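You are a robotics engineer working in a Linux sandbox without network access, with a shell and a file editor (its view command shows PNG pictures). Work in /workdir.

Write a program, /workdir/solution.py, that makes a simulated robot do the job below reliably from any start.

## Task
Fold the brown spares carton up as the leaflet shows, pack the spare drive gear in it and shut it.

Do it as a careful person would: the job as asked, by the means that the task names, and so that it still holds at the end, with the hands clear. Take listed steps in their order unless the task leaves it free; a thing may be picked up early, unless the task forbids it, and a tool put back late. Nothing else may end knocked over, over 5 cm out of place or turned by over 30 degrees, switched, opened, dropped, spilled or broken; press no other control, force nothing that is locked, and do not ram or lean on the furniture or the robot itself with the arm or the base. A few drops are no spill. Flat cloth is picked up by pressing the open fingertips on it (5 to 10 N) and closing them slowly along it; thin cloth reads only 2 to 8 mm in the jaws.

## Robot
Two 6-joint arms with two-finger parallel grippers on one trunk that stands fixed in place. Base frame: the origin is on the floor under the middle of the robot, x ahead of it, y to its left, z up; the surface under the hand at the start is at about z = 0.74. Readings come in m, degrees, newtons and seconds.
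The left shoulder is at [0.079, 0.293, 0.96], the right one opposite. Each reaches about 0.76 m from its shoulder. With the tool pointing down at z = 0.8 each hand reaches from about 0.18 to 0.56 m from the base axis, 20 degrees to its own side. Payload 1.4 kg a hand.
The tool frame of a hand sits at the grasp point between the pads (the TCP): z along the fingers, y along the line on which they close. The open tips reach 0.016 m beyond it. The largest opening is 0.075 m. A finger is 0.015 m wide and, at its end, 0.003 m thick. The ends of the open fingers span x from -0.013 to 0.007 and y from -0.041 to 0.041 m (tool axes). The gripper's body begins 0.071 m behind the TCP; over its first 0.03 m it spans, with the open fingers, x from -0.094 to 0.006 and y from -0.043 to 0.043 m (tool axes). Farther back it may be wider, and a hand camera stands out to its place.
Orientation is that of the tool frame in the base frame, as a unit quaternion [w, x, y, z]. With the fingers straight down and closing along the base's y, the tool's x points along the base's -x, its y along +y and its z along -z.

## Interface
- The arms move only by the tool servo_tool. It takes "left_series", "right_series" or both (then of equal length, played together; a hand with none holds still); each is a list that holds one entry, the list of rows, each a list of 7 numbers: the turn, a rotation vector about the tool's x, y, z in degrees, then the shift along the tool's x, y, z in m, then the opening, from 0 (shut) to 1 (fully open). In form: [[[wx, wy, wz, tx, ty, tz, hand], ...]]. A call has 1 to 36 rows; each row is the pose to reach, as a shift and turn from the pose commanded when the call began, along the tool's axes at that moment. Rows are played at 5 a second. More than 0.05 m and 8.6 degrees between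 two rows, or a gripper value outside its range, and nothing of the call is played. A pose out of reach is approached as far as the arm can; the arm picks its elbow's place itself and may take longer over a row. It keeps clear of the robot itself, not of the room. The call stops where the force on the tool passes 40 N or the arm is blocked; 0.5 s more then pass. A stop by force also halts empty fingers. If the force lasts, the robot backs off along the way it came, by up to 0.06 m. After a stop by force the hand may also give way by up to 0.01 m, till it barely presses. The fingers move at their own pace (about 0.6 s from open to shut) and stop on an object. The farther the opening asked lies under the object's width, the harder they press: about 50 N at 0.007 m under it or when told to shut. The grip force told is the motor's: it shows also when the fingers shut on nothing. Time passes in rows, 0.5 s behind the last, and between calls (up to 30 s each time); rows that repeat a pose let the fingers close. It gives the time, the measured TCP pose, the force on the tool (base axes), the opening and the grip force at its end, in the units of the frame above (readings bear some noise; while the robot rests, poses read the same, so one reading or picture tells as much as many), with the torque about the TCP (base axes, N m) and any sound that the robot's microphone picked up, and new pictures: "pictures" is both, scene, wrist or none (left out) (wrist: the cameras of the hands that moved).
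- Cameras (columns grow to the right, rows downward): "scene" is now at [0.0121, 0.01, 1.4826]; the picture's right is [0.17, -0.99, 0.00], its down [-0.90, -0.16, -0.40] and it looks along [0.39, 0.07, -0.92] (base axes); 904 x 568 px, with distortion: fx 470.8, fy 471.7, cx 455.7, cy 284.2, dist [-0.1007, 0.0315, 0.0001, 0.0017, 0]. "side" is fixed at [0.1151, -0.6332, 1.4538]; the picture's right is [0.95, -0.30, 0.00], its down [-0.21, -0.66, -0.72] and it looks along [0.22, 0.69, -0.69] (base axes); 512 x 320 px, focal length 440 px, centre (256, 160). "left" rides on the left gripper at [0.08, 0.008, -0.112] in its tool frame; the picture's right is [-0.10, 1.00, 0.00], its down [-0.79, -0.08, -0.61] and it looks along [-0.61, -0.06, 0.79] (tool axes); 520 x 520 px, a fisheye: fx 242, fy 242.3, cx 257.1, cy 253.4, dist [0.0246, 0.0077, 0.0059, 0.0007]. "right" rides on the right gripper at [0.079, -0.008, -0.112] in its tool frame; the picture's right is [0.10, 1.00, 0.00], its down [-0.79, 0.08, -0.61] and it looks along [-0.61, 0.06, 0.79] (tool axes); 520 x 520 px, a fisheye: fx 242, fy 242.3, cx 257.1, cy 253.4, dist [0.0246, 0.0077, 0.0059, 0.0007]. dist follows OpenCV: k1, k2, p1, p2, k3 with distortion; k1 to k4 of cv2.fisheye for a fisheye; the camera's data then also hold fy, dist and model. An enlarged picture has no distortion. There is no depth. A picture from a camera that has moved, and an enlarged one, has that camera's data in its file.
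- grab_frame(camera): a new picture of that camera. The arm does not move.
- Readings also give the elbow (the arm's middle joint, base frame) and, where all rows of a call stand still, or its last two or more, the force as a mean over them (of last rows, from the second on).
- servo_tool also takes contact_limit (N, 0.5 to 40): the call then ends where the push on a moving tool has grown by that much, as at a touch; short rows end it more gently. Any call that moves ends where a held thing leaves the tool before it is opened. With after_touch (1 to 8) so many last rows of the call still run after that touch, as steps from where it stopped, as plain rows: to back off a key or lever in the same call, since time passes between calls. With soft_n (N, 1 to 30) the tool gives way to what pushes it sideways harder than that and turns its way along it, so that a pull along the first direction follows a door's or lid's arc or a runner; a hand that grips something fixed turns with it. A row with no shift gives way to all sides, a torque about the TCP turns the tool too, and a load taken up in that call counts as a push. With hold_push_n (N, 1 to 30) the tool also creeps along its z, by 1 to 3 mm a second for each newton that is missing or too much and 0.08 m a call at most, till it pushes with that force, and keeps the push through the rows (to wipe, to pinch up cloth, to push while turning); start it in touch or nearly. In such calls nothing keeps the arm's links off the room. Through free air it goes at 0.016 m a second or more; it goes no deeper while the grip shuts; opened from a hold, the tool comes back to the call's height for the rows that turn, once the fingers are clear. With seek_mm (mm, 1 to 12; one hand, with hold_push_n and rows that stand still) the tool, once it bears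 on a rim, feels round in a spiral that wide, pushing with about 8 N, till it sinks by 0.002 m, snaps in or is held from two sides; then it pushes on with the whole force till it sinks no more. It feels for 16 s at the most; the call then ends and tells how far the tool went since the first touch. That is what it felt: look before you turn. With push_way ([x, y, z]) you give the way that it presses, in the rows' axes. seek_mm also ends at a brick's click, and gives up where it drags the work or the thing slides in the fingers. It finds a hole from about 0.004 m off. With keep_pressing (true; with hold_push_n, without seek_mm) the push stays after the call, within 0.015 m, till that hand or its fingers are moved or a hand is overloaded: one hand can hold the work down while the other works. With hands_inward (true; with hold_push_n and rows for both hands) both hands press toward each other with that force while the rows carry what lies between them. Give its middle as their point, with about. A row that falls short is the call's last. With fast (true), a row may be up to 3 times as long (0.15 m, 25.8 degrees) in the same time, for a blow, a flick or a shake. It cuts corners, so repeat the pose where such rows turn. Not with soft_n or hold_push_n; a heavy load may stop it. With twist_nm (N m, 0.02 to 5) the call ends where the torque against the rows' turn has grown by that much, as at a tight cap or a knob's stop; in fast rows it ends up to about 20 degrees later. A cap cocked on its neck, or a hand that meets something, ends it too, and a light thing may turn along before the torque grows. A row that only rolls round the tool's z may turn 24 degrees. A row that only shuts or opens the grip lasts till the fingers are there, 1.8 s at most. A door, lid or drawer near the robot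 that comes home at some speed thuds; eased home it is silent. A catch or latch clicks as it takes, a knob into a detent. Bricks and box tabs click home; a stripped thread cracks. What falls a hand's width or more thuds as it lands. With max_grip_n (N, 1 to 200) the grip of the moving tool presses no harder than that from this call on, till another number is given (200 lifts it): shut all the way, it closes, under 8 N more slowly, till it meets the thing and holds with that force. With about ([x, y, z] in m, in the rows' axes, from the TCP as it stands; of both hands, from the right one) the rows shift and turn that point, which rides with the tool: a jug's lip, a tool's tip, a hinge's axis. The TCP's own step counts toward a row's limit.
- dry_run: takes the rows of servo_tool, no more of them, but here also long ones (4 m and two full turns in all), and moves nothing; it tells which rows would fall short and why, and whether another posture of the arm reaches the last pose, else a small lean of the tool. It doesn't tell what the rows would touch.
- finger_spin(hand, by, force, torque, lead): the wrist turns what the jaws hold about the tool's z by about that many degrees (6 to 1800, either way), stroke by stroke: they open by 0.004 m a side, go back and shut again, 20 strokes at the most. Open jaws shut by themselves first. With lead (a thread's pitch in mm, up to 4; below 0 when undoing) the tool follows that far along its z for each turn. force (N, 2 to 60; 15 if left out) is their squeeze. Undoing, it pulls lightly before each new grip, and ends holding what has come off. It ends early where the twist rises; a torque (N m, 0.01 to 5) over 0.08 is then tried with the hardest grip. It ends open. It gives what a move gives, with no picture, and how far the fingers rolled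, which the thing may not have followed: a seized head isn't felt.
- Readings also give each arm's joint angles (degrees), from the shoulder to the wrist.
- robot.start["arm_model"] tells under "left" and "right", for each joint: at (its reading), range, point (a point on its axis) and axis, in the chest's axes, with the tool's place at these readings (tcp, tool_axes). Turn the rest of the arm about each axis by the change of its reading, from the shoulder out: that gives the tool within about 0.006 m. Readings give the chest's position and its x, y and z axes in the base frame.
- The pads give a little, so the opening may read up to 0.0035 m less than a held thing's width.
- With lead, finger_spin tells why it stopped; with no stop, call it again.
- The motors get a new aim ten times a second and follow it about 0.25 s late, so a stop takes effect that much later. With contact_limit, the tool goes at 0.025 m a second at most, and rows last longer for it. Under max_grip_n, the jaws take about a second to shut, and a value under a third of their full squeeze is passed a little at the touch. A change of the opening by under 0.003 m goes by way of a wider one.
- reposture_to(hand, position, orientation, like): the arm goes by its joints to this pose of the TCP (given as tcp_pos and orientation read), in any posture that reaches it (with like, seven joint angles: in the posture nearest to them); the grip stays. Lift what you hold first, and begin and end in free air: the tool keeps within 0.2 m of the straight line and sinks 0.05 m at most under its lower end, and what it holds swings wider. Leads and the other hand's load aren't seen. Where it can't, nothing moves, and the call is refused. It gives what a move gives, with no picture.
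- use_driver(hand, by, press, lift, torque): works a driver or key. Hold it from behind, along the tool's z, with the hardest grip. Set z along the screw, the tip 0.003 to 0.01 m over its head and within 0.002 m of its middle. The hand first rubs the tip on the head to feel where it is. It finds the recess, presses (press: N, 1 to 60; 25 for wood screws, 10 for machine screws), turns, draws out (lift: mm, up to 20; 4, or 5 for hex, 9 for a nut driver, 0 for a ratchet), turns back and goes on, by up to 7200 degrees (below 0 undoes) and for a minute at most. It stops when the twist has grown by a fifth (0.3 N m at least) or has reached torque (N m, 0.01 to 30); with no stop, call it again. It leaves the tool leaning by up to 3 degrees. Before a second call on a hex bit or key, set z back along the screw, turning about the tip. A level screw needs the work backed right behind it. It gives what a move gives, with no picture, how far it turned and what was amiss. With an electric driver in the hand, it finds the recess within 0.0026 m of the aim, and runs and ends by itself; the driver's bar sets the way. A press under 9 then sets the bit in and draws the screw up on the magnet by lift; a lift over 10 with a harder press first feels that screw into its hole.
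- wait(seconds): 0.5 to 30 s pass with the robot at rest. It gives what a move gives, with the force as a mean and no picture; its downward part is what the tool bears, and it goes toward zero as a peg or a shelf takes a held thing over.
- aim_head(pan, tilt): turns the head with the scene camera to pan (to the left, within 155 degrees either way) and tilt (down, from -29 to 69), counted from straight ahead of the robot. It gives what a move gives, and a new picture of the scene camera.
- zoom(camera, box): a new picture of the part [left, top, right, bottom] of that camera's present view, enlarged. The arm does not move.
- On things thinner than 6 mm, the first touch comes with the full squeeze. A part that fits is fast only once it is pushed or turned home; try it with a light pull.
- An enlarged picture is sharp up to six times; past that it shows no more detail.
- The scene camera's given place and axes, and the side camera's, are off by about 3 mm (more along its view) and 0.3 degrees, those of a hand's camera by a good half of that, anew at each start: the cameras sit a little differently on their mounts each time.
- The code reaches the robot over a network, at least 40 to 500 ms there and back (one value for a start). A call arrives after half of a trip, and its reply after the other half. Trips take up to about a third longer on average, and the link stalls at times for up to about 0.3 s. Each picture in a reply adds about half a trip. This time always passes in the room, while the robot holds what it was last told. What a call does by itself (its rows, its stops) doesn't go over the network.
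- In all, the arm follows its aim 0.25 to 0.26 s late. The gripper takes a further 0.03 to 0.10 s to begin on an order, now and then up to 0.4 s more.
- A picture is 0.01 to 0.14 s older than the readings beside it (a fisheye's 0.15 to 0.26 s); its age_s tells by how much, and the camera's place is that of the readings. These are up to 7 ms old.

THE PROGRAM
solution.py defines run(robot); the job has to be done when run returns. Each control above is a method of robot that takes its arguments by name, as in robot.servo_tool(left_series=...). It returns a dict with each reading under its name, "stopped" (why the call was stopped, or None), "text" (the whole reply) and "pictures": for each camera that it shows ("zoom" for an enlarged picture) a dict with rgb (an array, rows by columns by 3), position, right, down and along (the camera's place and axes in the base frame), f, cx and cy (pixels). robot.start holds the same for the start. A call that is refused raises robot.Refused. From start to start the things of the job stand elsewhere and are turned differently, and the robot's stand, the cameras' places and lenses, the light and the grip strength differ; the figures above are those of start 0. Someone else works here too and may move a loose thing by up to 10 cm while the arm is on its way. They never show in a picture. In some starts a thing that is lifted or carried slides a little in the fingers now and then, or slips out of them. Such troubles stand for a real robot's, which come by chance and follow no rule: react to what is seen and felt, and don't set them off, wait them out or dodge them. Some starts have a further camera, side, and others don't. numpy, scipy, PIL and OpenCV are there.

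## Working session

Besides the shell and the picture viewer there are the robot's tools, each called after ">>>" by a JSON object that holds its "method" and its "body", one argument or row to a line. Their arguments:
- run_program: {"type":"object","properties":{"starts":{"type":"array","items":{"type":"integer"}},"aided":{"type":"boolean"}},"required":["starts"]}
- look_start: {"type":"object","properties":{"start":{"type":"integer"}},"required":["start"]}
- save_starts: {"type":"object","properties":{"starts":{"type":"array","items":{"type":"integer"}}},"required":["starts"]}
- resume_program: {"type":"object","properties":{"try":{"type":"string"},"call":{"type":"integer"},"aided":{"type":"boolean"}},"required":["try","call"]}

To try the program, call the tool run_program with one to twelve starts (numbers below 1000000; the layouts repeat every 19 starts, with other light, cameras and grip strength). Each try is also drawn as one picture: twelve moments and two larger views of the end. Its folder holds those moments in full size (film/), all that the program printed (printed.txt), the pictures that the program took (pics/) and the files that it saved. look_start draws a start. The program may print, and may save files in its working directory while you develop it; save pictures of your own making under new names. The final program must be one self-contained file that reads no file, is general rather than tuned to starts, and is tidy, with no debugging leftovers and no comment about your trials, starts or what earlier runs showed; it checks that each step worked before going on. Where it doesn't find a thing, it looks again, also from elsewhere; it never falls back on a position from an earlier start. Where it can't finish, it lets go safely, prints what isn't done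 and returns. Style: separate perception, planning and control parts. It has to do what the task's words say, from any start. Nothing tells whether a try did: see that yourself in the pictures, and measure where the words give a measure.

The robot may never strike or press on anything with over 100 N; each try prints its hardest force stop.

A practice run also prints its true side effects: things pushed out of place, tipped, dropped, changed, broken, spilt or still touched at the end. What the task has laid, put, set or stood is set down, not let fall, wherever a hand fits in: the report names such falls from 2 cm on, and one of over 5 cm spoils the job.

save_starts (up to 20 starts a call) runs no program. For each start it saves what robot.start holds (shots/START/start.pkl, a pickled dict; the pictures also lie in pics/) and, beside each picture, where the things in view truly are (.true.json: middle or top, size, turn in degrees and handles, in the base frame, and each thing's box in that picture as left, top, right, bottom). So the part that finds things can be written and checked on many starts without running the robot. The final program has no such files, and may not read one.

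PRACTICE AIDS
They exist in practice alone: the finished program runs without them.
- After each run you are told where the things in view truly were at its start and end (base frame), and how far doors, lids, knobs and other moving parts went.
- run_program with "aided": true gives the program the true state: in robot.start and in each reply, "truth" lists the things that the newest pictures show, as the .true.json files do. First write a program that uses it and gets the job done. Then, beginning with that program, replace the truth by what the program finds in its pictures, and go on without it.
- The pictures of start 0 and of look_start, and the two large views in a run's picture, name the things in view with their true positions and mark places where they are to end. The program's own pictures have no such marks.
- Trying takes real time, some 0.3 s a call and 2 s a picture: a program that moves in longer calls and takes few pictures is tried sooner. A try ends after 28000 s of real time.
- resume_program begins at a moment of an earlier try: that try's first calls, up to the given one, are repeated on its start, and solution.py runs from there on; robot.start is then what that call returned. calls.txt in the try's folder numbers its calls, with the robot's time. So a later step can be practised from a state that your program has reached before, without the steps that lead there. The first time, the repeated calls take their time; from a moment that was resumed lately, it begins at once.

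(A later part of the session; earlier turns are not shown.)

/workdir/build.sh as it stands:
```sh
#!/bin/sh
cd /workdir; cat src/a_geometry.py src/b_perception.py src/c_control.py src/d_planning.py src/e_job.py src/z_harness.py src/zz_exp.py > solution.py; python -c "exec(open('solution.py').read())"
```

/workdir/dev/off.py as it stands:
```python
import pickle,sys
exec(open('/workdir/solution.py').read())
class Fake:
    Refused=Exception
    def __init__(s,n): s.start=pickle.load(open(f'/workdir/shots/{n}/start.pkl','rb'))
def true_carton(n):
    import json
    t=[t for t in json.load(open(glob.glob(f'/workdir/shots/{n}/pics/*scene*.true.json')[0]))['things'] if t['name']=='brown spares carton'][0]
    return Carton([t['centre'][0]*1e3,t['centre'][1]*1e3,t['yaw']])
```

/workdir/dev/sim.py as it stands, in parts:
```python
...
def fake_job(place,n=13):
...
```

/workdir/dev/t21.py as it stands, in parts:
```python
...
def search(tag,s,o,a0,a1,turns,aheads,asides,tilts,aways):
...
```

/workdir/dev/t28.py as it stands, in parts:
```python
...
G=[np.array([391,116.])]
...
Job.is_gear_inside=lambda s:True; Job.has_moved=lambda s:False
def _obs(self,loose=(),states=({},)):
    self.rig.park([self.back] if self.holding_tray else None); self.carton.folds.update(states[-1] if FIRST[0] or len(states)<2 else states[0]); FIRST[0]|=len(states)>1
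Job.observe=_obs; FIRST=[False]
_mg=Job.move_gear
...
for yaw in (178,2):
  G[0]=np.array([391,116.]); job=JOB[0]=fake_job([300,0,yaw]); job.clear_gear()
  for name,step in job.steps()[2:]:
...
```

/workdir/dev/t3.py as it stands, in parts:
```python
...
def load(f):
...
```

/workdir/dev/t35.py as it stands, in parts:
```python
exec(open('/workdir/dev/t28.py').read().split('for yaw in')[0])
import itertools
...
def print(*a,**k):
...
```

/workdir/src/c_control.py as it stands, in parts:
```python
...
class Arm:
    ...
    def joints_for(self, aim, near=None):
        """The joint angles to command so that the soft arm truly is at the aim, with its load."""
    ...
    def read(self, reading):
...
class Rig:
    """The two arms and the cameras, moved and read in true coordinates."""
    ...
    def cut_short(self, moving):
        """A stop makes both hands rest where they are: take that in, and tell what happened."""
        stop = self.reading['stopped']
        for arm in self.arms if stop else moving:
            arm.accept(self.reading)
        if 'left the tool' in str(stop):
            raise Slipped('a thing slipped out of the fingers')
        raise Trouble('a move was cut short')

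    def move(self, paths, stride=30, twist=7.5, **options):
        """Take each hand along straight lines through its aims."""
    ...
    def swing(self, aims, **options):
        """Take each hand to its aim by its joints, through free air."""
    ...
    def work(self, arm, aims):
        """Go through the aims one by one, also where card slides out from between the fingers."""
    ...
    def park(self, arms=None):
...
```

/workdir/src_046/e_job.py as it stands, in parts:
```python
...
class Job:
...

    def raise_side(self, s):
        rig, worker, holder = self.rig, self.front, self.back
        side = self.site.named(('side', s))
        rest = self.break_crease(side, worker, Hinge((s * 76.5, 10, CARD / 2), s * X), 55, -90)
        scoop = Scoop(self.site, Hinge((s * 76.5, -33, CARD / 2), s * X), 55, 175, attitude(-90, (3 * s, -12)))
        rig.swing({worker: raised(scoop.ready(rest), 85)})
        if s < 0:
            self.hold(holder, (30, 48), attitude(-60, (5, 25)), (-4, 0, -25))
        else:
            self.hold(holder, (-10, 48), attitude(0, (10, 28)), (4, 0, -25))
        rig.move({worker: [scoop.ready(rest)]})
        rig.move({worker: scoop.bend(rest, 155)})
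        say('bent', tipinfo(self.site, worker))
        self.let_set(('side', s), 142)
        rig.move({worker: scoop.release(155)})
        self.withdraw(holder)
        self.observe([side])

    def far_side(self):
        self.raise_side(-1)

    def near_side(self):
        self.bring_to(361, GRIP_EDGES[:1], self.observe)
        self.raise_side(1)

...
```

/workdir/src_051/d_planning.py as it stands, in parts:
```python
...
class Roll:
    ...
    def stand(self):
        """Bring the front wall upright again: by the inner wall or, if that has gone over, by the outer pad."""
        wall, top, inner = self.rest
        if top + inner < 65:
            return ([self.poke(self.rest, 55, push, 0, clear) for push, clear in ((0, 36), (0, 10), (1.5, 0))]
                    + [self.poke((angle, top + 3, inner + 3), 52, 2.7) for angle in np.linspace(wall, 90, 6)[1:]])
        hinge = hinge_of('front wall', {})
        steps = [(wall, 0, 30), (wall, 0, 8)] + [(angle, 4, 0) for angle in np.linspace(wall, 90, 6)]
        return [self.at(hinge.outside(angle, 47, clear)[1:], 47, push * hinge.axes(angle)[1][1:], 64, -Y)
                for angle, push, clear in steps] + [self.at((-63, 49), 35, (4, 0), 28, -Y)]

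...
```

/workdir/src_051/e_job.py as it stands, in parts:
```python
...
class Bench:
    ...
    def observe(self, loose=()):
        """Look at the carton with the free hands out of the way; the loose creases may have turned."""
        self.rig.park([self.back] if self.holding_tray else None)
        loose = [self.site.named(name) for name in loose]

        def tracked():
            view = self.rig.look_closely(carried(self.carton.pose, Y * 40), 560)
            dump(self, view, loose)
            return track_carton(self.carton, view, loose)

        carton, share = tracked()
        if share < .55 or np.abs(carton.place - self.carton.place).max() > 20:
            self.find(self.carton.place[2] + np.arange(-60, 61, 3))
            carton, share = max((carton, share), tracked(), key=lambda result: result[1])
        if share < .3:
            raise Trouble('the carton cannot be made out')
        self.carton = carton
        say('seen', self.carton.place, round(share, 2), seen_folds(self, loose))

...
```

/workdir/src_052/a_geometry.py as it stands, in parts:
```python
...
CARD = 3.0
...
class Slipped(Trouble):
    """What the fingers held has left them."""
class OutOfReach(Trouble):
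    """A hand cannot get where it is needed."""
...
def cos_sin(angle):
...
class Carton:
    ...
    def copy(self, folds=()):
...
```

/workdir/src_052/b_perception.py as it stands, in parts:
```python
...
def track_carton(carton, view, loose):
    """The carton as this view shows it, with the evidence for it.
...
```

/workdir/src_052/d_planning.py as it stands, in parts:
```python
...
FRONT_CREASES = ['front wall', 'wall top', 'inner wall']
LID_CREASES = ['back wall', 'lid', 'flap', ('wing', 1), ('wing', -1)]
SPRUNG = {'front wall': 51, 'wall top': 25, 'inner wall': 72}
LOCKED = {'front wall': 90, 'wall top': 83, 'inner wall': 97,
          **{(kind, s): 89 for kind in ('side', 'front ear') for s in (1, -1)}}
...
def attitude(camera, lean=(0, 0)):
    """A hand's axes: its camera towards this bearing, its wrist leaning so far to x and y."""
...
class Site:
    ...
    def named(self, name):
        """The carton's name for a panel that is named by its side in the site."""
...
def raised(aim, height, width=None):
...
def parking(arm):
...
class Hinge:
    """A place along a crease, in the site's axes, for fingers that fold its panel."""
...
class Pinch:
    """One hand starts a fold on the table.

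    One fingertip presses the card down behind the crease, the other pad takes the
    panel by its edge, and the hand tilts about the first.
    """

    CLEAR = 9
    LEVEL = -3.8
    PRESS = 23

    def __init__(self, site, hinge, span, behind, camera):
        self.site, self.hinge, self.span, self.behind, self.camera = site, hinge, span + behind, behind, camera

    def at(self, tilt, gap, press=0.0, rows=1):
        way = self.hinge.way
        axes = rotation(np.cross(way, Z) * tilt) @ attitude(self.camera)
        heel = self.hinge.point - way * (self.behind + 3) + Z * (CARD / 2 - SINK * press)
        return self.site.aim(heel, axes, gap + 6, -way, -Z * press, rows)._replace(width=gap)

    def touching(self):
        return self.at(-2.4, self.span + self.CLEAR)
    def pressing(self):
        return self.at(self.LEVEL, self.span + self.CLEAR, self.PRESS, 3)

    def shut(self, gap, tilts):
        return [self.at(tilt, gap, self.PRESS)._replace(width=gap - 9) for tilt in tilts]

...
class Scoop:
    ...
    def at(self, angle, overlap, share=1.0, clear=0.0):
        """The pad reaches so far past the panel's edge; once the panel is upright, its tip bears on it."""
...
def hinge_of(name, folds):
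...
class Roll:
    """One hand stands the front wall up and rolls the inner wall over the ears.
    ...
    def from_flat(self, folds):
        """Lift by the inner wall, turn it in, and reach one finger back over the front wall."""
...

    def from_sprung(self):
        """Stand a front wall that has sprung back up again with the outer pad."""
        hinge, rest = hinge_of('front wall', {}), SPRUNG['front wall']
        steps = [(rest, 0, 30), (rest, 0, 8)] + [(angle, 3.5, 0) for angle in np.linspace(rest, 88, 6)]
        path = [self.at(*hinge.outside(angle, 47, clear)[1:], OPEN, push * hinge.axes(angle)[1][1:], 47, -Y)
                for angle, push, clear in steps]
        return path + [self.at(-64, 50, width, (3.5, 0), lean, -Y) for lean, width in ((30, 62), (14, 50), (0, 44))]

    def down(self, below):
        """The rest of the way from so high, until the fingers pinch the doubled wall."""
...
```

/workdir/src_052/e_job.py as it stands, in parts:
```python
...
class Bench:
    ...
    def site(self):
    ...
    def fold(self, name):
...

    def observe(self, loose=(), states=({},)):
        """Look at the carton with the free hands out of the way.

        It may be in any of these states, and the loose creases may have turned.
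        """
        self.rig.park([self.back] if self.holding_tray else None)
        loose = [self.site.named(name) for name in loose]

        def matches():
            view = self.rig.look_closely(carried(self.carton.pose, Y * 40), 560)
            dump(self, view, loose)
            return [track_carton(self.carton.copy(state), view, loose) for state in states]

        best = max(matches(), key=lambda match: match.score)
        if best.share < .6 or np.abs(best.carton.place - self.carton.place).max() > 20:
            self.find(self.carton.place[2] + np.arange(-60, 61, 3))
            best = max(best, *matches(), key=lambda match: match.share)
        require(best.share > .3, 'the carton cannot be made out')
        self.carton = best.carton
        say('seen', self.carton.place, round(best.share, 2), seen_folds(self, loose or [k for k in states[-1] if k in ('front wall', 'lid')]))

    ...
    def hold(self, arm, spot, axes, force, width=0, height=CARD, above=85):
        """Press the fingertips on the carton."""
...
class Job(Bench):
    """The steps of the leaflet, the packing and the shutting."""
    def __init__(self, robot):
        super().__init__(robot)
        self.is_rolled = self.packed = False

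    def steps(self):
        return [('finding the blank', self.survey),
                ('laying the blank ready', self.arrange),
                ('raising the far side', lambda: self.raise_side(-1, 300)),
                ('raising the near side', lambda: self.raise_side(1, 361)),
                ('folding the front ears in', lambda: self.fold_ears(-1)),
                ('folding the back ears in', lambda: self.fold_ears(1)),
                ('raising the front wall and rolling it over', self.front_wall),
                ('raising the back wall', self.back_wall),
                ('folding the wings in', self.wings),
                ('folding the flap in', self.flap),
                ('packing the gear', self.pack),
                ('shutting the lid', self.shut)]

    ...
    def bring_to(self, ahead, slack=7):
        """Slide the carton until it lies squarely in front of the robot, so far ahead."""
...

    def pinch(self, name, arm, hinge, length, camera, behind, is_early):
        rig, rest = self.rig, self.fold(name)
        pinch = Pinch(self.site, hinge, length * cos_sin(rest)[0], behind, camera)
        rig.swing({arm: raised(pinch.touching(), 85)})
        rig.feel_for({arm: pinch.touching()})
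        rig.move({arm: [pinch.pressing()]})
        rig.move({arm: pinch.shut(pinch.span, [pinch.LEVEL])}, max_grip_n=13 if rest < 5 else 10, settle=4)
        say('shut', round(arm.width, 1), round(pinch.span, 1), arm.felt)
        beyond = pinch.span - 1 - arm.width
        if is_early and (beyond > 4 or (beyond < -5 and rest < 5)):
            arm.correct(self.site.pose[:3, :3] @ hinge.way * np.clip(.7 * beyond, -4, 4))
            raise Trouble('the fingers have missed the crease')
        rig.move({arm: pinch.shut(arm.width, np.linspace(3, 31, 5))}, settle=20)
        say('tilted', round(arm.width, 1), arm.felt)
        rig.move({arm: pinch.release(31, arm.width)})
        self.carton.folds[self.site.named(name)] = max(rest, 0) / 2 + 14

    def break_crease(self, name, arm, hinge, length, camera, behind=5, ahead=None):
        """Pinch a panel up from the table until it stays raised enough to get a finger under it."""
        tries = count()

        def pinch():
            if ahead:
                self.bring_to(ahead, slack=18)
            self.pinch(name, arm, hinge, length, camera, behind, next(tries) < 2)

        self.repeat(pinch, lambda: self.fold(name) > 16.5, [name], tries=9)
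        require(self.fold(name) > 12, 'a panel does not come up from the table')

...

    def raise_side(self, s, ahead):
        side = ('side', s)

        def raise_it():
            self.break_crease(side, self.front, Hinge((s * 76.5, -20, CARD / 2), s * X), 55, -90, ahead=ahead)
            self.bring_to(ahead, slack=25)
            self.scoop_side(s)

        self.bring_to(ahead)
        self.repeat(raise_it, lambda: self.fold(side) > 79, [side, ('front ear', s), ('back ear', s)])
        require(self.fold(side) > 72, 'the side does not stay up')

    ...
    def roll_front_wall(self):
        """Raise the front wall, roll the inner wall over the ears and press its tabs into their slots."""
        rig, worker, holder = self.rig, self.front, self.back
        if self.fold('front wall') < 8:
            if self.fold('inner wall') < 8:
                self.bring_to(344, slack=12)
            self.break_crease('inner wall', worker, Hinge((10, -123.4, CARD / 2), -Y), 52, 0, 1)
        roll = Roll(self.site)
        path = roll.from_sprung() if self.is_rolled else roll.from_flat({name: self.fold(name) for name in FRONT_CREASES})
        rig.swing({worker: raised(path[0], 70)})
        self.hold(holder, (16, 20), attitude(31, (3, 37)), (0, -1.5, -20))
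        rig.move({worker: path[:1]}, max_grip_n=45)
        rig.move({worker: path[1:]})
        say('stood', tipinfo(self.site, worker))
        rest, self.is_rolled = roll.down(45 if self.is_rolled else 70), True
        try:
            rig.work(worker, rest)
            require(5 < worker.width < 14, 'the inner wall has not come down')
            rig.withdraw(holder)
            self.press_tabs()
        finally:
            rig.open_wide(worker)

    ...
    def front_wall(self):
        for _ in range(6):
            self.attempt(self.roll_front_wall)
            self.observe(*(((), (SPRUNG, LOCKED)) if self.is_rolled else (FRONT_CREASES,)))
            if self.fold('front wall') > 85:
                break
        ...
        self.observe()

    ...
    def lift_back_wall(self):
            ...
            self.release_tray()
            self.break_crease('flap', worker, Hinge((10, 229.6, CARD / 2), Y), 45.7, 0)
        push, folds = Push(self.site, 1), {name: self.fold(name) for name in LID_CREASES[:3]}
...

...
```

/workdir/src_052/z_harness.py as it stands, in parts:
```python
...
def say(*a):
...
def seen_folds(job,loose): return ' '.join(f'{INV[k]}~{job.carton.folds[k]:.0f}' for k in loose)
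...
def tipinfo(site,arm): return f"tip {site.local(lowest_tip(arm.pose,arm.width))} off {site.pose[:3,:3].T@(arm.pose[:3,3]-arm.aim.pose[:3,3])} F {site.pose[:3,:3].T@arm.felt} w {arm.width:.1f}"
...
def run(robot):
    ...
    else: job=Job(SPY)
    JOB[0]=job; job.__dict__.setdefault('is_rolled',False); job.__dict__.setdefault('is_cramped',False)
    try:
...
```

```bash
cd /workdir; cat > dev/t42.py <<'E'
import pickle,sys,glob,numpy as np
exec(open('/workdir/dev/sim.py').read())
job=fake_job([340,0,180]); A={'left':job.rig.left,'right':job.rig.right}
for f in sorted(glob.glob('/workdir/runs/052*/log.pkl')):
  L=pickle.load(open(f,'rb'))
  print(f)
  last={}
  for i,e in enumerate(L):
    a=A[e[0]]; pk=a.joints_for(parking(a))
    d=(e[4]@np.radians(e[2]-e[3]))[:3]
    if np.abs(e[2]-e[3]).max()<1e-9 and last.get(e[0]+'z')!=tuple(e[2]): print('   accept',i//2,e[0],'moving' if e[1] else 'idle',e[5]); last[e[0]+'z']=tuple(e[2])
    if e[1] and np.abs(e[2]-pk).max()<8:
        if np.linalg.norm(d-last.get(e[0],0))>3.5: print('  park',i//2,e[0],d)
        last[e[0]]=d
E
python dev/t42.py
```

```text
/workdir/runs/052_start0/log.pkl
   accept 157 left idle [ 0.1  1.  -0.2]
   accept 157 right moving [ 0.2 -0.8  1.4]
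  park 160 right [ 1.9 -0.8 -4.8]
   accept 163 left idle [-1.7 -1.   0.2]
   accept 163 right moving [ 4.  -1.   5.7]
   accept 199 left idle [-0.8  0.   0.4]
   accept 199 right moving [ 1.3 -0.2  3.2]
/workdir/runs/052_start11/log.pkl
  park 19 left [ 1.7 -2.5 -0.9]
  park 25 left [-1.4  2.3  0.8]
  park 34 left [ 1.7 -0.   2.1]
  park 140 right [2.8 0.4 1.8]
   accept 160 left idle [ 0.5 -0.1  0.6]
   accept 160 right moving [ 0.2 -1.   1.5]
  park 163 right [ 3.1  1.4 -4. ]
  park 179 right [-0.5 -1.1 -4. ]
   accept 210 left idle [0.1 0.1 0.1]
   accept 210 right moving [-1.6 -0.7 -0.2]
  park 213 right [ 1.4 -0.4  0.1]
   accept 216 left idle [-0.6  0.4  0.6]
   accept 216 right moving [-1.1 -0.9  2.9]
/workdir/runs/052_start13/log.pkl
  park 0 right [-3.3  0.9 -1.9]
  park 19 left [4.  2.7 2.7]
  park 25 left [ 1.6  2.7 -2.2]
  park 50 right [ 0.6  0.8 -2.1]
  park 59 left [-1.8 -0.8 -0.6]
  park 67 left [ 0.9 -4.1 -1.3]
  park 67 right [-0.5 -0.2  2.2]
  park 75 left [ 0.4 -1.1  1.4]
  park 83 left [-0.3  1.6 -1.5]
  park 91 right [-4.   2.5  0.6]
  park 99 left [ 2.  -1.4 -1.9]
  park 99 right [-2.4  2.5 -2.8]
  park 131 left [0.9 0.4 3.4]
   accept 159 left moving [-1.7  2.   3.4]
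   accept 159 right moving [-0.2 -0.9  3.6]
   accept 162 left moving [ 2.  -0.6  0.3]
   accept 162 right idle [-1.1 -1.5  2.4]
  park 165 left [2.3 1.7 5.4]
  park 165 right [  0.5  -0.7 -10. ]
  park 179 right [ 0.2 -0.4 -3.8]
   accept 184 left moving [ 2.5 -0.5 -0.4]
   accept 184 right idle [-0.5 -2.4  6.6]
  park 187 left [-4.5  4.   7.1]
  park 201 right [ 2.7 -1.1 -5.9]
  park 230 right [ 4.1 -0.1 -4.4]
/workdir/runs/052_start15/log.pkl
   accept 69 left moving [ 2.4 -4.8  8.3]
   accept 69 right idle [ 0.  -0.6  0.6]
   accept 77 left moving [ 1.8 -3.6  7. ]
   accept 77 right idle [ 1.2 -1.4  0.5]
   accept 83 left moving [ 0.7  0.  25.5]
  park 85 left [ 6.7 -1.2 25.6]
   accept 89 left moving [-2.7 -3.  30.8]
  park 91 left [ 1.2  1.9 37. ]
   accept 97 left moving [-2.8 -1.3 13.8]
   accept 97 right idle [ 0.9 -1.  -0.1]
  park 99 left [-0.5 -0.2  7.9]
   accept 105 left moving [ 3.4 -5.2  2.9]
   accept 105 right idle [ 0.7 -0.9  0. ]
  park 108 left [-7.   2.  11.8]
   accept 113 left moving [ 2.5 -4.4 15.3]
   accept 113 right idle [-0.6  0.3 -0.3]
  park 115 left [ 0.2 -3.9  3.6]
   accept 119 left moving [ 4.  -1.5 29.8]
  park 121 left [ 5.3 -0.2 31. ]
   accept 127 left moving [-2.1 -0.4 15.9]
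   accept 127 right idle [-0.1  0.1  0.6]
  park 129 left [-0.6 -0.4  9.8]
   accept 142 left moving [ 1.5 -4.5 14.9]
   accept 142 right idle [ 0.4 -0.2 -0.3]
  park 144 left [ 0.1 -2.5  4.4]
   accept 150 left moving [ 1.8 -3.3 14.8]
   accept 150 right idle [ 0.7  0.2 -0.1]
   accept 157 left moving [ 1.9 -3.2 15. ]
   accept 157 right idle [-0.1 -0.2  0.3]
   accept 164 left moving [ 1.2 -2.2 13.8]
   accept 164 right idle [-0.1 -0.3  0.6]
   accept 179 left moving [ 2.4 -4.6 13.8]
   accept 179 right idle [-0.1 -0.3 -0.7]
   accept 186 left moving [ 1.1 -4.6 13. ]
   accept 192 left moving [ 2.7 -1.9 29.7]
  park 194 left [ 7.5 -1.3 28.1]
   accept 199 left moving [-2.7 -0.3 14.2]
  park 201 left [ 0.  -1.3  7.8]
   accept 206 left moving [ 2.2 -4.4 16.2]
   accept 206 right idle [ 0.7 -0.6 -0.6]
  park 208 left [ 1.  -3.1  4. ]
   accept 228 left moving [ 4.7 -2.5 30.7]
  park 230 left [ 6.5  0.3 27.3]
   accept 236 left moving [-3.9 -1.2 14.8]
   accept 236 right idle [ 0.   0.5 -0.5]
  park 238 left [-1.6 -1.2  7.2]
   accept 243 left moving [ 0.6 -2.5 15.2]
  park 245 left [ 1.9 -2.4  4.5]
   accept 250 left moving [ 1.8 -4.2 16.1]
   accept 250 right idle [-0.8  0.3  0.3]
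/workdir/runs/052_start16/log.pkl
  park 19 left [-0.5 -1.2  1.4]
   accept 88 left idle [ 0.4  0.7 -1.4]
   accept 88 right moving [1.7 3.4 7.4]
  park 91 right [1.8 1.8 1.4]
   accept 95 right moving [ 3.7  1.8 26.8]
  park 97 right [ 5.8 -0.  28. ]
   accept 103 left idle [ 0.7 -0.2 -0.3]
   accept 103 right moving [-2.4 -0.4 13.7]
  park 106 right [-0.7  1.2  9.7]
   accept 119 left idle [1.1 0.4 0.7]
   accept 119 right moving [ 1.2  2.2 13.9]
  park 122 right [0.8 3.  3.2]
   accept 143 left idle [0.2 1.6 0.7]
   accept 143 right moving [ 1.4  3.9 12.5]
   accept 151 left idle [1.9 0.8 0.5]
   accept 151 right moving [ 0.8  2.7 13.8]
   accept 218 right moving [ 2.3  2.3 29.1]
  park 220 right [ 4.4 -1.2 29.5]
/workdir/runs/052_start18/log.pkl
  park 0 left [ 0.9 -2.1  2.8]
  park 3 left [-2.4 -0.6  3.1]
  park 19 left [3.1 0.6 1.5]
  park 35 right [-3.  -0.9 -1.2]
  park 41 left [-1.1  0.4 -3.7]
  park 50 left [-0.8  0.3  0. ]
  park 67 right [-3.  -4.9 -2.9]
  park 76 right [-2.8 -0.1  1. ]
   accept 89 left moving [-0.1  0.   3.3]
   accept 89 right idle [ 0.2  0.6 -0.3]
   accept 97 left moving [ 2.6 -4.2  6.8]
   accept 97 right idle [-1.9  1.9 -0.2]
  park 100 right [ 0.7  3.4 -2.1]
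   accept 105 left moving [-0.2 -3.4  7.4]
   accept 105 right idle [ 0.9  0.3 -0.2]
  park 108 right [-1.2 -0.3 -2.2]
  park 116 left [ 3.2 -2.7  6.6]
  park 132 right [1.3 0.4 3.1]
  park 141 right [ 2.   0.3 -1.3]
  park 157 right [1.3 2.4 2.7]
  park 173 right [-2.6  1.8 -0.1]
   accept 178 left moving [ 1.1 -0.8 15.5]
   accept 178 right idle [-1.1  0.6 -1.1]
  park 181 left [-0.7 -1.3 -0.6]
  park 181 right [ 0.1 -0.7  1.1]
  park 189 left [3.4 3.7 0.1]
  park 197 left [-0.1 -0.8  1.6]
  park 213 left [ 3.5 -2.2  1.3]
   accept 216 left idle [ 1.3  0.2 -0.1]
   accept 216 right moving [-0.1 -0.5  3.4]
  park 219 left [-1.3 -0.9  0.3]
  park 219 right [ 2.3 -1.3 -3.2]
   accept 222 left idle [-1.  -1.  -0.4]
   accept 222 right moving [ 0.  -0.5  4.1]
  park 225 right [ 1.7  1.2 -6. ]
  park 239 right [ 5.3 -0.7 -6.7]
  park 267 left [-1.  -2.5 -2.7]
/workdir/runs/052_start3/log.pkl
   accept 161 left idle [-1.1 -1.   0.8]
   accept 161 right moving [0.2 0.  5.3]
  park 164 right [ 1.2  0.4 -6.5]
  park 172 left [-2.4  2.1 -1.4]
   accept 175 left idle [-0.5  0.4 -1. ]
   accept 175 right moving [2.4 0.7 0.9]
  park 178 left [ 1.   0.6 -0.1]
  park 178 right [-0.9 -0.7 -2.6]
   accept 181 left idle [-0.1 -0.1 -0.4]
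   accept 181 right moving [0.3 0.1 3.7]
  park 184 right [ 1.7  0.8 -5.1]
  park 214 left [-1.9 -1.3  1.6]
  park 228 left [ 0.7  1.2 -0.5]
/workdir/runs/052_start4/log.pkl
   accept 78 left moving [-2.7  1.6  8.2]
   accept 78 right idle [-0.3  0.8  0.6]
  park 80 left [ 0.6 -0.8  5.4]
   accept 85 left moving [-2.9  2.3  7.6]
   accept 85 right idle [-0.2  0.9 -0.8]
   accept 178 left idle [-1.1  0.1  0.6]
   accept 178 right moving [3.4 0.  3.2]
  park 181 left [ 1.3  0.7 -0.5]
  park 181 right [ 3.8 -0.  -9.2]
   accept 228 left idle [ 0.1 -0.2  0.6]
   accept 228 right moving [ 0.1 -1.3  3.4]
   accept 234 left idle [0.8 0.2 0. ]
   accept 234 right moving [3.3 0.2 4.2]
  park 237 right [ 5.3  1.  -9.4]
```

```bash
cd /workdir; python - <<'E'
import json,glob,numpy as np
for s in range(19):
    T={}
    for f in glob.glob(f'shots/{s}/**/*.true.json',recursive=True):
        d=json.load(open(f)); d=d if isinstance(d,list) else d.get('things',d)
        for t in d: T[t['name']]=t
    print(s,[(k,[round(v*1e3) for v in t.get('centre',t.get('middle',[0,0]))[:2]],[round(v*1e3) for v in t.get('size',[])],t.get('yaw')) for k,t in T.items() if 'carton' not in k or k=='brown spares carton'])
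E
grep -n "shut \|TROUBLE\|NOTE\|CHECK" runs/052_start16/trace.txt | sed -n 1,40p | cut -c1-220
```

```text
0 [('brown spares carton', [260, -2], [153, 123, 3], -152.0), ('spare drive gear', [468, 241], [59, 59, 38], 99.0)]
1 [('brown spares carton', [362, -127], [153, 123, 3], 160.0), ('spare drive gear', [391, 116], [59, 59, 38], 18.0)]
2 [('brown spares carton', [419, -180], [153, 123, 3], 171.0), ('spare drive gear', [409, 95], [59, 59, 38], -60.0)]
3 [('brown spares carton', [375, -249], [153, 123, 3], 142.0), ('spare drive gear', [483, -10], [59, 59, 38], 154.0)]
4 [('brown spares carton', [289, -92], [153, 123, 3], 165.0), ('spare drive gear', [236, 158], [59, 59, 38], -142.0)]
5 [('brown spares carton', [300, -204], [153, 123, 3], -176.0), ('spare drive gear', [413, 106], [59, 59, 38], 102.0)]
6 [('brown spares carton', [318, -170], [153, 123, 3], -164.0), ('spare drive gear', [334, 87], [59, 59, 38], 73.0)]
7 [('brown spares carton', [403, -136], [153, 123, 3], -160.0), ('spare drive gear', [515, 94], [59, 59, 38], -148.0)]
8 [('brown spares carton', [360, -5], [153, 123, 3], -156.0), ('spare drive gear', [487, 202], [59, 59, 38], -17.0)]
9 [('brown spares carton', [338, -97], [153, 123, 3], -171.0), ('spare drive gear', [392, 140], [59, 59, 38], -127.0)]
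10 [('brown spares carton', [405, -114], [153, 123, 3], -167.0), ('spare drive gear', [387, 143], [59, 59, 38], 66.0)]
11 [('brown spares carton', [333, -169], [153, 123, 3], -174.0), ('spare drive gear', [332, 69], [59, 59, 38], 55.0)]
12 [('brown spares carton', [431, -55], [153, 123, 3], 166.0), ('spare drive gear', [366, 231], [59, 59, 38], -118.0)]
13 [('brown spares carton', [319, -48], [153, 123, 3], -177.0), ('spare drive gear', [301, 349], [59, 59, 38], 88.0)]
14 [('brown spares carton', [383, -90], [153, 123, 3], -141.0), ('spare drive gear', [518, 102], [59, 59, 38], 59.0)]
15 [('brown spares carton', [251, -80], [153, 123, 3], 161.0), ('spare drive gear', [507, 183], [59, 59, 38], -136.0)]
16 [('brown spares carton', [395, -248], [153, 123, 3], 28.0), ('spare drive gear', [250, 44], [59, 59, 38], 21.0)]
17 [('brown spares carton', [334, -105], [153, 123, 3], -175.0), ('spare drive gear', [370, 158], [59, 59, 38], 106.0)]
18 [('brown spares carton', [304, -43], [153, 123, 3], 147.0), ('spare drive gear', [536, 60], [59, 59, 38], -103.0)]
5:[11] CHECKPOINT after finding the blank call 11 t 22.7 | @=(395, -248, 741, 28, 0)
27:[67] CHECKPOINT after laying the blank ready call 67 t 121.2 | @=(293, -1, 742, 0, 0)
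29:[72] shut 55.2 60.0 [ 2.3  1.4 22.9] | @=(297, -1, 742, 0, 0)
33:[82] shut 55.5 58.6 [ 0.9  2.6 23.6] | @=(293, 0, 741, 0, 0)
38:[97] CHECKPOINT after raising the far side call 97 t 198.9 | RFE=-1 RBE=-1 RS=82 @=(286, -1, 742, 359, 0)
48:  NOTE 124 stopped in row 3 (right hand): the force on the tool passed its limit at 40 N (the readings are from after the stop); the commanded pose is now the measured one ['stopped in row 3 (right hand): the force on
49:[124] TROUBLE a move was cut short ['pinch:1684', 'pinch:1666', 'move:826', 'play:2031', 'play:810', 'cut_short:822'] | @=(345, 3, 741, 1, 0)
52:  NOTE 132 None ["right hand out of reach, approached as far as the arm can: row 3 (row 3: the arm would meet the robot's body; short by 0.004 m and 1.0 degrees)"]
53:[132] TROUBLE a move was cut short ['pinch:1684', 'pinch:1665', 'move:826', 'play:2031', 'play:810', 'cut_short:822'] |
56:  NOTE 141 stopped in row 3 (right hand): the force on the tool passed its limit at 45 N (the readings are from after the stop); the commanded pose is now the measured one ["right hand out of reach, approached as far 
57:[141] TROUBLE a move was cut short ['pinch:1684', 'pinch:1665', 'move:826', 'play:2031', 'play:810', 'cut_short:822'] | @=(351, 3, 742, 2, 0)
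60:[150] shut 55.8 60.0 [-0.2 -0.9 29.5] | @=(349, 3, 741, 1, 0)
64:  NOTE 159 stopped in row 2 (right hand): the force on the tool passed its limit at 40 N (the readings are from after the stop); the commanded pose is now the measured one ['stopped in row 2 (right hand): the force on
65:[159] TROUBLE a move was cut short ['pinch:1684', 'pinch:1666', 'move:826', 'play:2031', 'play:810', 'cut_short:822'] | @=(353, 3, 741, 2, 0)
68:[168] shut 61.5 59.1 [-0.1  2.4 30.3] | @=(353, 4, 742, 3, 0)
72:[177] shut 61.2 58.2 [-0.7  2.3 28.9] | @=(352, 3, 742, 3, 0)
76:  NOTE 186 stopped in row 2 (right hand): the force on the tool passed its limit at 40 N (the readings are from after the stop); the commanded pose is now the measured one ['stopped in row 2 (right hand): the force on
77:[186] TROUBLE a move was cut short ['pinch:1684', 'pinch:1666', 'move:826', 'play:2031', 'play:810', 'cut_short:822'] | @=(350, 3, 741, 3, 0)
80:  NOTE 195 stopped in row 2 (right hand): the force on the tool passed its limit at 40 N (the readings are from after the stop); the commanded pose is now the measured one ['stopped in row 2 (right hand): the force on
81:[195] TROUBLE a move was cut short ['pinch:1684', 'pinch:1666', 'move:826', 'play:2031', 'play:810', 'cut_short:822'] | @=(352, 4, 741, 4, 0)
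112:  NOTE 285 None ["right hand out of reach, approached as far as the arm can: row 3 (row 3: the arm would meet the robot's body; short by 0.008 m and 2.0 degrees)"]
113:[285] TROUBLE a move was cut short ['pinch:1684', 'pinch:1665', 'move:826', 'play:2031', 'play:810', 'cut_short:822'] |
```

```bash
cd /workdir; python - <<'E'
import glob,re,numpy as np,collections
for r in ('04[3-9]','05[01]','052'):
  R=collections.defaultdict(list)
  for f in sorted(glob.glob(f'runs/{r}_start*/trace.txt')):
    step='?'
    for l in open(f):
        m=re.search(r'CHECKPOINT after (.*?) call',l)
        if m: step=m.group(1)
        m=re.search(r'\] shut ([\d.]+) ([\d.]+) \[\s*(\S+)\s+(\S+)\s+([-\d.]+)',l)
        if m: R[step].append((float(m.group(5)),float(m.group(1))-float(m.group(2))))
        m=re.search(r'\] tilted ([\d.]+) \[\s*(\S+)\s+(\S+)\s+([-\d.]+)',l)
        if m: R[step+' tilted'].append((float(m.group(4)),float(m.group(1))))
  for k,v in R.items():
    v=np.array(v); print(r,'after',k,len(v),np.round(np.percentile(v[:,0],(10,50,90)),1),np.round(np.percentile(v[:,1],(10,50,90)),1))
E
```

```text
04[3-9] after laying the blank ready 16 [21.8 23.4 24.5] [-3.6 -1.5  1.3]
04[3-9] after laying the blank ready tilted 16 [16.8 20.2 22.8] [49.8 51.  53.6]
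04[3-9] after raising the far side 15 [24.  25.9 26.6] [-3.3 -1.2  2.3]
04[3-9] after raising the far side tilted 15 [13.7 17.7 19. ] [47.9 50.1 52.7]
04[3-9] after folding the back ears in 14 [24.1 26.  27.9] [-0.7  1.4  4.4]
04[3-9] after folding the back ears in tilted 14 [19.  20.2 24.3] [49.  49.8 53.8]
04[3-9] after raising and locking the front wall 8 [24.1 25.6 26.7] [-3.4 -2.2  4.4]
04[3-9] after raising and locking the front wall tilted 8 [15.4 17.4 20. ] [40.8 43.  45.1]
05[01] after laying the blank ready 8 [21.5 23.  24.4] [-2.7 -1.4  1.2]
05[01] after laying the blank ready tilted 8 [17.6 18.9 19.5] [49.3 50.6 51. ]
05[01] after raising the far side 10 [24.4 28.  29.8] [-7.2 -2.4 -0.2]
05[01] after raising the far side tilted 10 [17.2 17.5 24.5] [49.8 50.7 51.4]
05[01] after folding the back ears in 9 [24.  25.5 30.7] [-1.3  1.9  3.6]
05[01] after folding the back ears in tilted 9 [19.2 20.1 25.6] [48.5 49.3 49.6]
052 after laying the blank ready 16 [21.8 23.3 24.2] [-4.8 -2.6 -1.4]
052 after laying the blank ready tilted 16 [17.5 20.  22.4] [49.4 50.7 51.2]
052 after raising the far side 22 [24.3 28.4 30.9] [-4.   0.2  3.3]
052 after raising the far side tilted 21 [15.7 20.4 24.6] [47.7 51.  53.8]
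052 after folding the back ears in 13 [24.6 25.2 31.4] [-2.4  1.   3. ]
052 after folding the back ears in tilted 13 [17.3 19.3 27.6] [49.  49.4 49.8]
052 after raising the front wall and rolling it over 3 [15.6 16.2 18.7] [-5.3 -4.3 -3. ]
052 after raising the front wall and rolling it over tilted 2 [13.2 13.8 14.3] [42.6 42.8 43.1]
```

```bash
cd /workdir; python - <<'E'
def sub(p,*pairs):
    s=open(p).read()
    for a,b in pairs:
        assert s.count(a)==1,(p,a,s.count(a))
        s=s.replace(a,b)
    open(p,'w').write(s)
sub('src/c_control.py',
('''            raise Slipped('a thing slipped out of the fingers')
''','''            raise Slipped('a thing slipped out of the fingers')
        if 'short by' in self.reading['text']:
            raise OutOfReach('a hand fell short of where it is needed')
'''))
sub('src/d_planning.py',
('''    PRESS = 23

    def __init__(self, site, hinge, span, behind, camera):
        self.site, self.hinge, self.span, self.behind, self.camera = site, hinge, span + behind, behind, camera
''','''
    def __init__(self, site, hinge, span, camera, behind=5, press=23):
        self.site, self.hinge, self.span = site, hinge, span + behind
        self.camera, self.behind, self.press = camera, behind, press
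'''),
('self.span + self.CLEAR, self.PRESS, 3)','self.span + self.CLEAR, self.press, 3)'),
('self.at(tilt, gap, self.PRESS)','self.at(tilt, gap, self.press)'),
('''    def from_sprung(self):
''','''    def from_sprung(self, rest):
'''),
('''        hinge, rest = hinge_of('front wall', {}), SPRUNG['front wall']
''','''        hinge = hinge_of('front wall', {})
'''),
("SPRUNG = {'front wall': 51, 'wall top': 25, 'inner wall': 72}","SPRUNG = {'front wall': 51, 'wall top': 29, 'inner wall': 72}"),
)
sub('src/e_job.py',
('''    def observe(self, loose=(), states=({},)):
        """Look at the carton with the free hands out of the way.

        It may be in any of these states, and the loose creases may have turned.
        """
        self.rig.park([self.back] if self.holding_tray else None)
        loose = [self.site.named(name) for name in loose]
''','''    def observe(self, loose=(), states=()):
        """Look at the carton with the free hands out of the way."""
        self.rig.park([self.back] if self.holding_tray else None)
        self.track(loose, states)

    def track(self, loose=(), states=()):
        """See the carton anew: the loose creases may have turned, or it may be in one of these states."""
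        loose = [self.site.named(name) for name in loose]
'''),
('''            return [track_carton(self.carton.copy(state), view, loose) for state in states]
''','''            return [track_carton(self.carton, view, loose)] + [
                track_carton(self.carton.copy(state), view, ()) for state in states]
'''),
('''seen_folds(self, loose or [k for k in states[-1] if k in ('front wall', 'lid')]))''','''seen_folds(self, loose))'''),
('''        self.is_rolled = self.packed = False''','''        self.packed = False'''),
('self.raise_side(-1, 300)','self.raise_side(-1)'),
('self.raise_side(1, 361)','self.raise_side(1)'),
('''    def pinch(self, name, arm, hinge, length, camera, behind, is_early):
        rig, rest = self.rig, self.fold(name)
        pinch = Pinch(self.site, hinge, length * cos_sin(rest)[0], behind, camera)
''','''    def pinch(self, name, arm, hinge, length, is_early, **style):
        rig, rest = self.rig, self.fold(name)
        pinch = Pinch(self.site, hinge, length * cos_sin(rest)[0], **style)
'''),
('''    def break_crease(self, name, arm, hinge, length, camera, behind=5, ahead=None):''','''    def break_crease(self, name, arm, hinge, length, ahead=None, **style):'''),
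('''                self.bring_to(ahead, slack=18)
            self.pinch(name, arm, hinge, length, camera, behind, next(tries) < 2)
''','''                self.bring_to(ahead, slack=12)
            self.pinch(name, arm, hinge, length, next(tries) < 2, **style)
'''),
('''    def raise_side(self, s, ahead):
        side = ('side', s)
''','''    def raise_side(self, s):
        side = ('side', s)
        ahead, along, press = (365, 10, 20) if s > 0 else (300, -20, 23)
'''),
('''Hinge((s * 76.5, -20, CARD / 2), s * X), 55, -90, ahead=ahead)''','''Hinge((s * 76.5, along, CARD / 2), s * X), 55, ahead,
                              camera=-90, press=press)'''),
('''-Y), 52, 0, 1)
        roll = Roll(self.site)
        path = roll.from_sprung() if self.is_rolled else roll.from_flat({name: self.fold(name) for name in FRONT_CREASES})
        rig.swing({worker: raised(path[0], 70)})
        self.hold(holder, (16, 20), attitude(31, (3, 37)), (0, -1.5, -20))
''','''-Y), 52, camera=0, behind=1)
        self.hold(holder, (-2, 22), attitude(143, (-13, 33)), (0, -1.5, -20))
        say('held', tipinfo(self.site, holder))
        self.track()
        roll, folds = Roll(self.site), {name: self.fold(name) for name in FRONT_CREASES}
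        is_rolled = folds['wall top'] + folds['inner wall'] > 65
        path = roll.from_sprung(folds['front wall']) if is_rolled else roll.from_flat(folds)
        rig.swing({worker: raised(path[0], 70)})
'''),
('''        rest, self.is_rolled = roll.down(45 if self.is_rolled else 70), True
        try:
            rig.work(worker, rest)
''','''        try:
            rig.work(worker, roll.down(45 if is_rolled else 70))
'''),
('''            self.observe(*(((), (SPRUNG, LOCKED)) if self.is_rolled else (FRONT_CREASES,)))
''','''            self.observe(FRONT_CREASES, (SPRUNG, LOCKED))
'''),
('''Hinge((10, 229.6, CARD / 2), Y), 45.7, 0)''','''Hinge((10, 229.6, CARD / 2), Y), 45.7, camera=0)'''),
)
sub('src/z_harness.py',
("job.__dict__.setdefault('is_rolled',False); job.__dict__.setdefault('is_cramped',False)","job.__dict__.setdefault('is_cramped',False); [a.__dict__.setdefault('is_adrift',True) for a in job.rig.arms]"))
sub('dev/t28.py',
('''def _obs(self,loose=(),states=({},)):
    self.rig.park([self.back] if self.holding_tray else None); self.carton.folds.update(states[-1] if FIRST[0] or len(states)<2 else states[0]); FIRST[0]|=len(states)>1
Job.observe=_obs; FIRST=[False]''','''def _obs(self,loose=(),states=()):
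    if states: self.carton.folds.update(states[-1] if FIRST[0] else states[0]); FIRST[0]=True
Job.track=_obs; FIRST=[False]; Rig.anchor=lambda s,a:None'''),
("  G[0]=np.array([391,116.]); job","  FIRST[0]=False; G[0]=np.array([391,116.]); job"))
E
echo "LAST=99" > src/zz_exp.py; ./build.sh; cat dev/sim.py | head -70; python dev/t28.py 2>&1 | tail -60
```

```text
exec(open('/workdir/dev/off.py').read()); exec(open('/workdir/dev/guard.py').read())
EXTRA=np.array([-1.2,-2.7,-3.,2.5,9.4,23.5,-17.5,0.,8.])
def fplay(self,rows,aims,**kw):
    tr={a:a.playable(t) for a,t in rows.items()}; n=max(map(len,tr.values())); worst=(999,); body=999; far=0; mg=(99,)
    for i in range(n):
        J={a:(tr[a][min(i,len(tr[a])-1)][0],tr[a][min(i,len(tr[a])-1)][2]) if a in tr else (a.commanded,a.aim.width) for a in self.arms}
        worst=min(worst,gap(self.left,*J[self.left],self.right,*J[self.right],EXTRA,True))
        for a in tr:
            S=spheres(a,*J[a]); S=S[S[:,4]<5]; body=min(body,(S[:,0]-S[:,3]).min()); far=max(far,(S[:,0]+S[:,3]-np.maximum(S[:,2]-TABLE,0)*.25).max())
            m=np.minimum(J[a][0]-a.limits[:,0],a.limits[:,1]-J[a][0]); m[2]=min(m[2],J[a][0][2]-25); mg=min(mg,(m.min(),a.name[0]+str(m.argmin()+1)))
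    for a in tr: a.commanded=a.joints=tr[a][-1][0]; a.width=max(2.5,tr[a][-1][2])
    for a,aim in aims.items(): a.aim=aim
    fr=[f for f in traceback.extract_stack() if f.name not in('fplay','move','swing','<module>','pl','park')][-1]
    flag='!!' if worst[0]<20 or body<165 or mg[0]<8 else '  '
    if flag=='!!' or VERB: print(f'{flag} {fr.name}:{fr.lineno} rows {n} gap {worst[0]:.0f}{worst[1:]} body {body:.0f} far {far:.0f} margin {mg[0]:.0f} {mg[1]}')
VERB=True
Rig.play=fplay
Rig.feel_for=lambda self,aims:self.move({a:[m] for a,m in aims.items()})
def say(*a): pass
class SPY:
    folds=staticmethod(lambda:{"FW":90})
class Rob(Fake):
    def __getattr__(s,k): return lambda **kw:None
def fake_job(place,n=13):
    job=Job(Rob(n)); job.carton=Carton(place)
    for a in job.rig.arms: a.aim=parking(a); a.commanded=a.joints=a.joints_for(a.aim)
    return job
def hand_points(width,skip=0,fingers=(1,-1)):
    P=[]
    for h in np.arange(skip,87,3.):
        x0=-5.5-.93*min(h,80); th=np.interp(h,(0,27,73,87),(3,8,26,26))
        xs=np.linspace(x0,6.5,int((6.5-x0)/4)+2); ts=np.linspace(0,th,int(th/4)+2)
        for s in fingers:
            P+=[(x,s*(width/2+t),TIP-h) for x in xs for t in (0,th)]+[(x,s*(width/2+t),TIP-h) for x in (x0,6.5) for t in ts]
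    P+=[(x,y,z) for x in np.arange(-94,7,5) for y in np.arange(-43,44,4.3) for z in (-71,)]+[(x,y,z) for x in (-94,6) for y in np.arange(-43,44,4.3) for z in (-80,-90,-101)]
    P+=[(x,y,z) for x in np.arange(-94,7,5) for y in (-43,43) for z in (-80,-90,-101)]+[(x,y,z) for x in (20,35,50,65,80,95) for y in (-20,0,20) for z in (-98,-130) if x>60 or y==0]
    return np.array(P)
def card_gap(carton,aim,skip=10,names=None,fingers=(1,-1)):
    P=carried(aim.pose,hand_points(aim.width,skip,fingers)); out={}
    for name,pose in carton.panel_poses().items():
        if names and name not in names: continue
        q=carried(np.linalg.inv(pose),P); st,_,_,n=sides_of(PANELS[name].outline)
        a=(q[:,:2]@n.T-(st*n).sum(1)).max(1); b=np.abs(q[:,2]-1.5)-1.5
        out[name]=np.where((a>0)&(b>0),np.hypot(a,b),np.maximum(a,b)).min()
    return out
def worst(d): k=min(d,key=d.get); return round(d[k],1),k
def folded(place,**k):
    c=Carton(place)
    for n,v in k.items(): c.folds[KEY[n]]=v
    return c
def arms_gap(job,wa,W,ha,Hd):
    jw,jh=W.joints_for(wa),Hd.joints_for(ha)
    if W.margin(jw)<0 or Hd.margin(jh)<0: return -99
    return gap(W,jw,wa.width,Hd,jh,ha.width,EXTRA)
Job.observe=lambda self,loose=(),arms=None:self.park(arms)
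def _ff(self,aims): self.move({a:[m] for a,m in aims.items()}); return {a:a.felt[2]-4 for a in aims}
Rig.feel_for=_ff
Traceback (most recent call last):
  File "/workdir/dev/t28.py", line 27, in <module>
    FIRST[0]=False; G[0]=np.array([391,116.]); job=JOB[0]=fake_job([300,0,yaw]); job.clear_gear()
                                                                                 ~~~~~~~~~~~~~~^^
  File "<string>", line 1938, in clear_gear
  File "<string>", line 1611, in repeat
  File "<string>", line 55, in <lambda>
AttributeError: 'Job' object has no attribute 'park'. Did you mean: 'pack'?
```

```bash
cd /workdir; sed -i '/^Job.observe=lambda self,loose=(),arms=None/d' dev/sim.py; python dev/t28.py 2>&1 | tail -60
```

```text
178 raising the far side
178 raising the near side
178 folding the front ears in
178 folding the back ears in
178 raising the front wall and rolling it over
!! roll_front_wall:1790 rows 44 gap 13(1, 5) body 228 far 411 margin 35 l5
!! work:842 rows 2 gap 14(5, 6) body 229 far 418 margin 16 r6
!! work:842 rows 2 gap 12(5, 6) body 229 far 418 margin 16 r6
!! work:842 rows 2 gap 13(5, 6) body 229 far 418 margin 16 r6
!! work:842 rows 2 gap 15(5, 6) body 229 far 418 margin 16 r6
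!! work:842 rows 6 gap 16(5, 6) body 229 far 418 margin 16 r6
!! withdraw:867 rows 5 gap 12(5, 6) body 259 far 426 margin 10 r6
!! hold:1559 rows 6 gap 18(1, 1) body 355 far 449 margin 19 r4
!! withdraw:867 rows 4 gap 17(1, 1) body 355 far 446 margin 14 r4
TROUBLE the right hand cannot reach where it is needed ['roll_front_wall:1782', 'hold:1558', 'swing:833', 'swing_to:688']
178 raising the back wall
!! lift_back_wall:1845 rows 26 gap 19(5, 0) body 242 far 425 margin 24 r4
178 folding the wings in
178 folding the flap in
!! fold_flap:1877 rows 14 gap 19(5, 6) body 231 far 390 margin 40 r5
!! fold_flap:1879 rows 12 gap 19(5, 6) body 200 far 375 margin 40 r5
178 packing the gear
178 shutting the lid
2 raising the far side
2 raising the near side
2 folding the front ears in
2 folding the back ears in
2 raising the front wall and rolling it over
!! roll_front_wall:1790 rows 44 gap 14(5, 1) body 228 far 411 margin 35 r5
!! work:842 rows 2 gap 20(5, 5) body 229 far 417 margin 16 l6
!! withdraw:867 rows 5 gap 18(5, 5) body 259 far 426 margin 10 l6
!! hold:1559 rows 6 gap 17(1, 1) body 355 far 449 margin 19 l4
!! withdraw:867 rows 4 gap 17(1, 1) body 355 far 446 margin 14 l4
TROUBLE the left hand cannot reach where it is needed ['roll_front_wall:1782', 'hold:1558', 'swing:833', 'swing_to:688']
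2 raising the back wall
!! lift_back_wall:1845 rows 26 gap 19(0, 5) body 242 far 425 margin 24 l4
2 folding the wings in
2 folding the flap in
2 packing the gear
!! move_gear:1922 rows 36 gap 333(5, 0) body 238 far 552 margin 5 l4
2 shutting the lid
```

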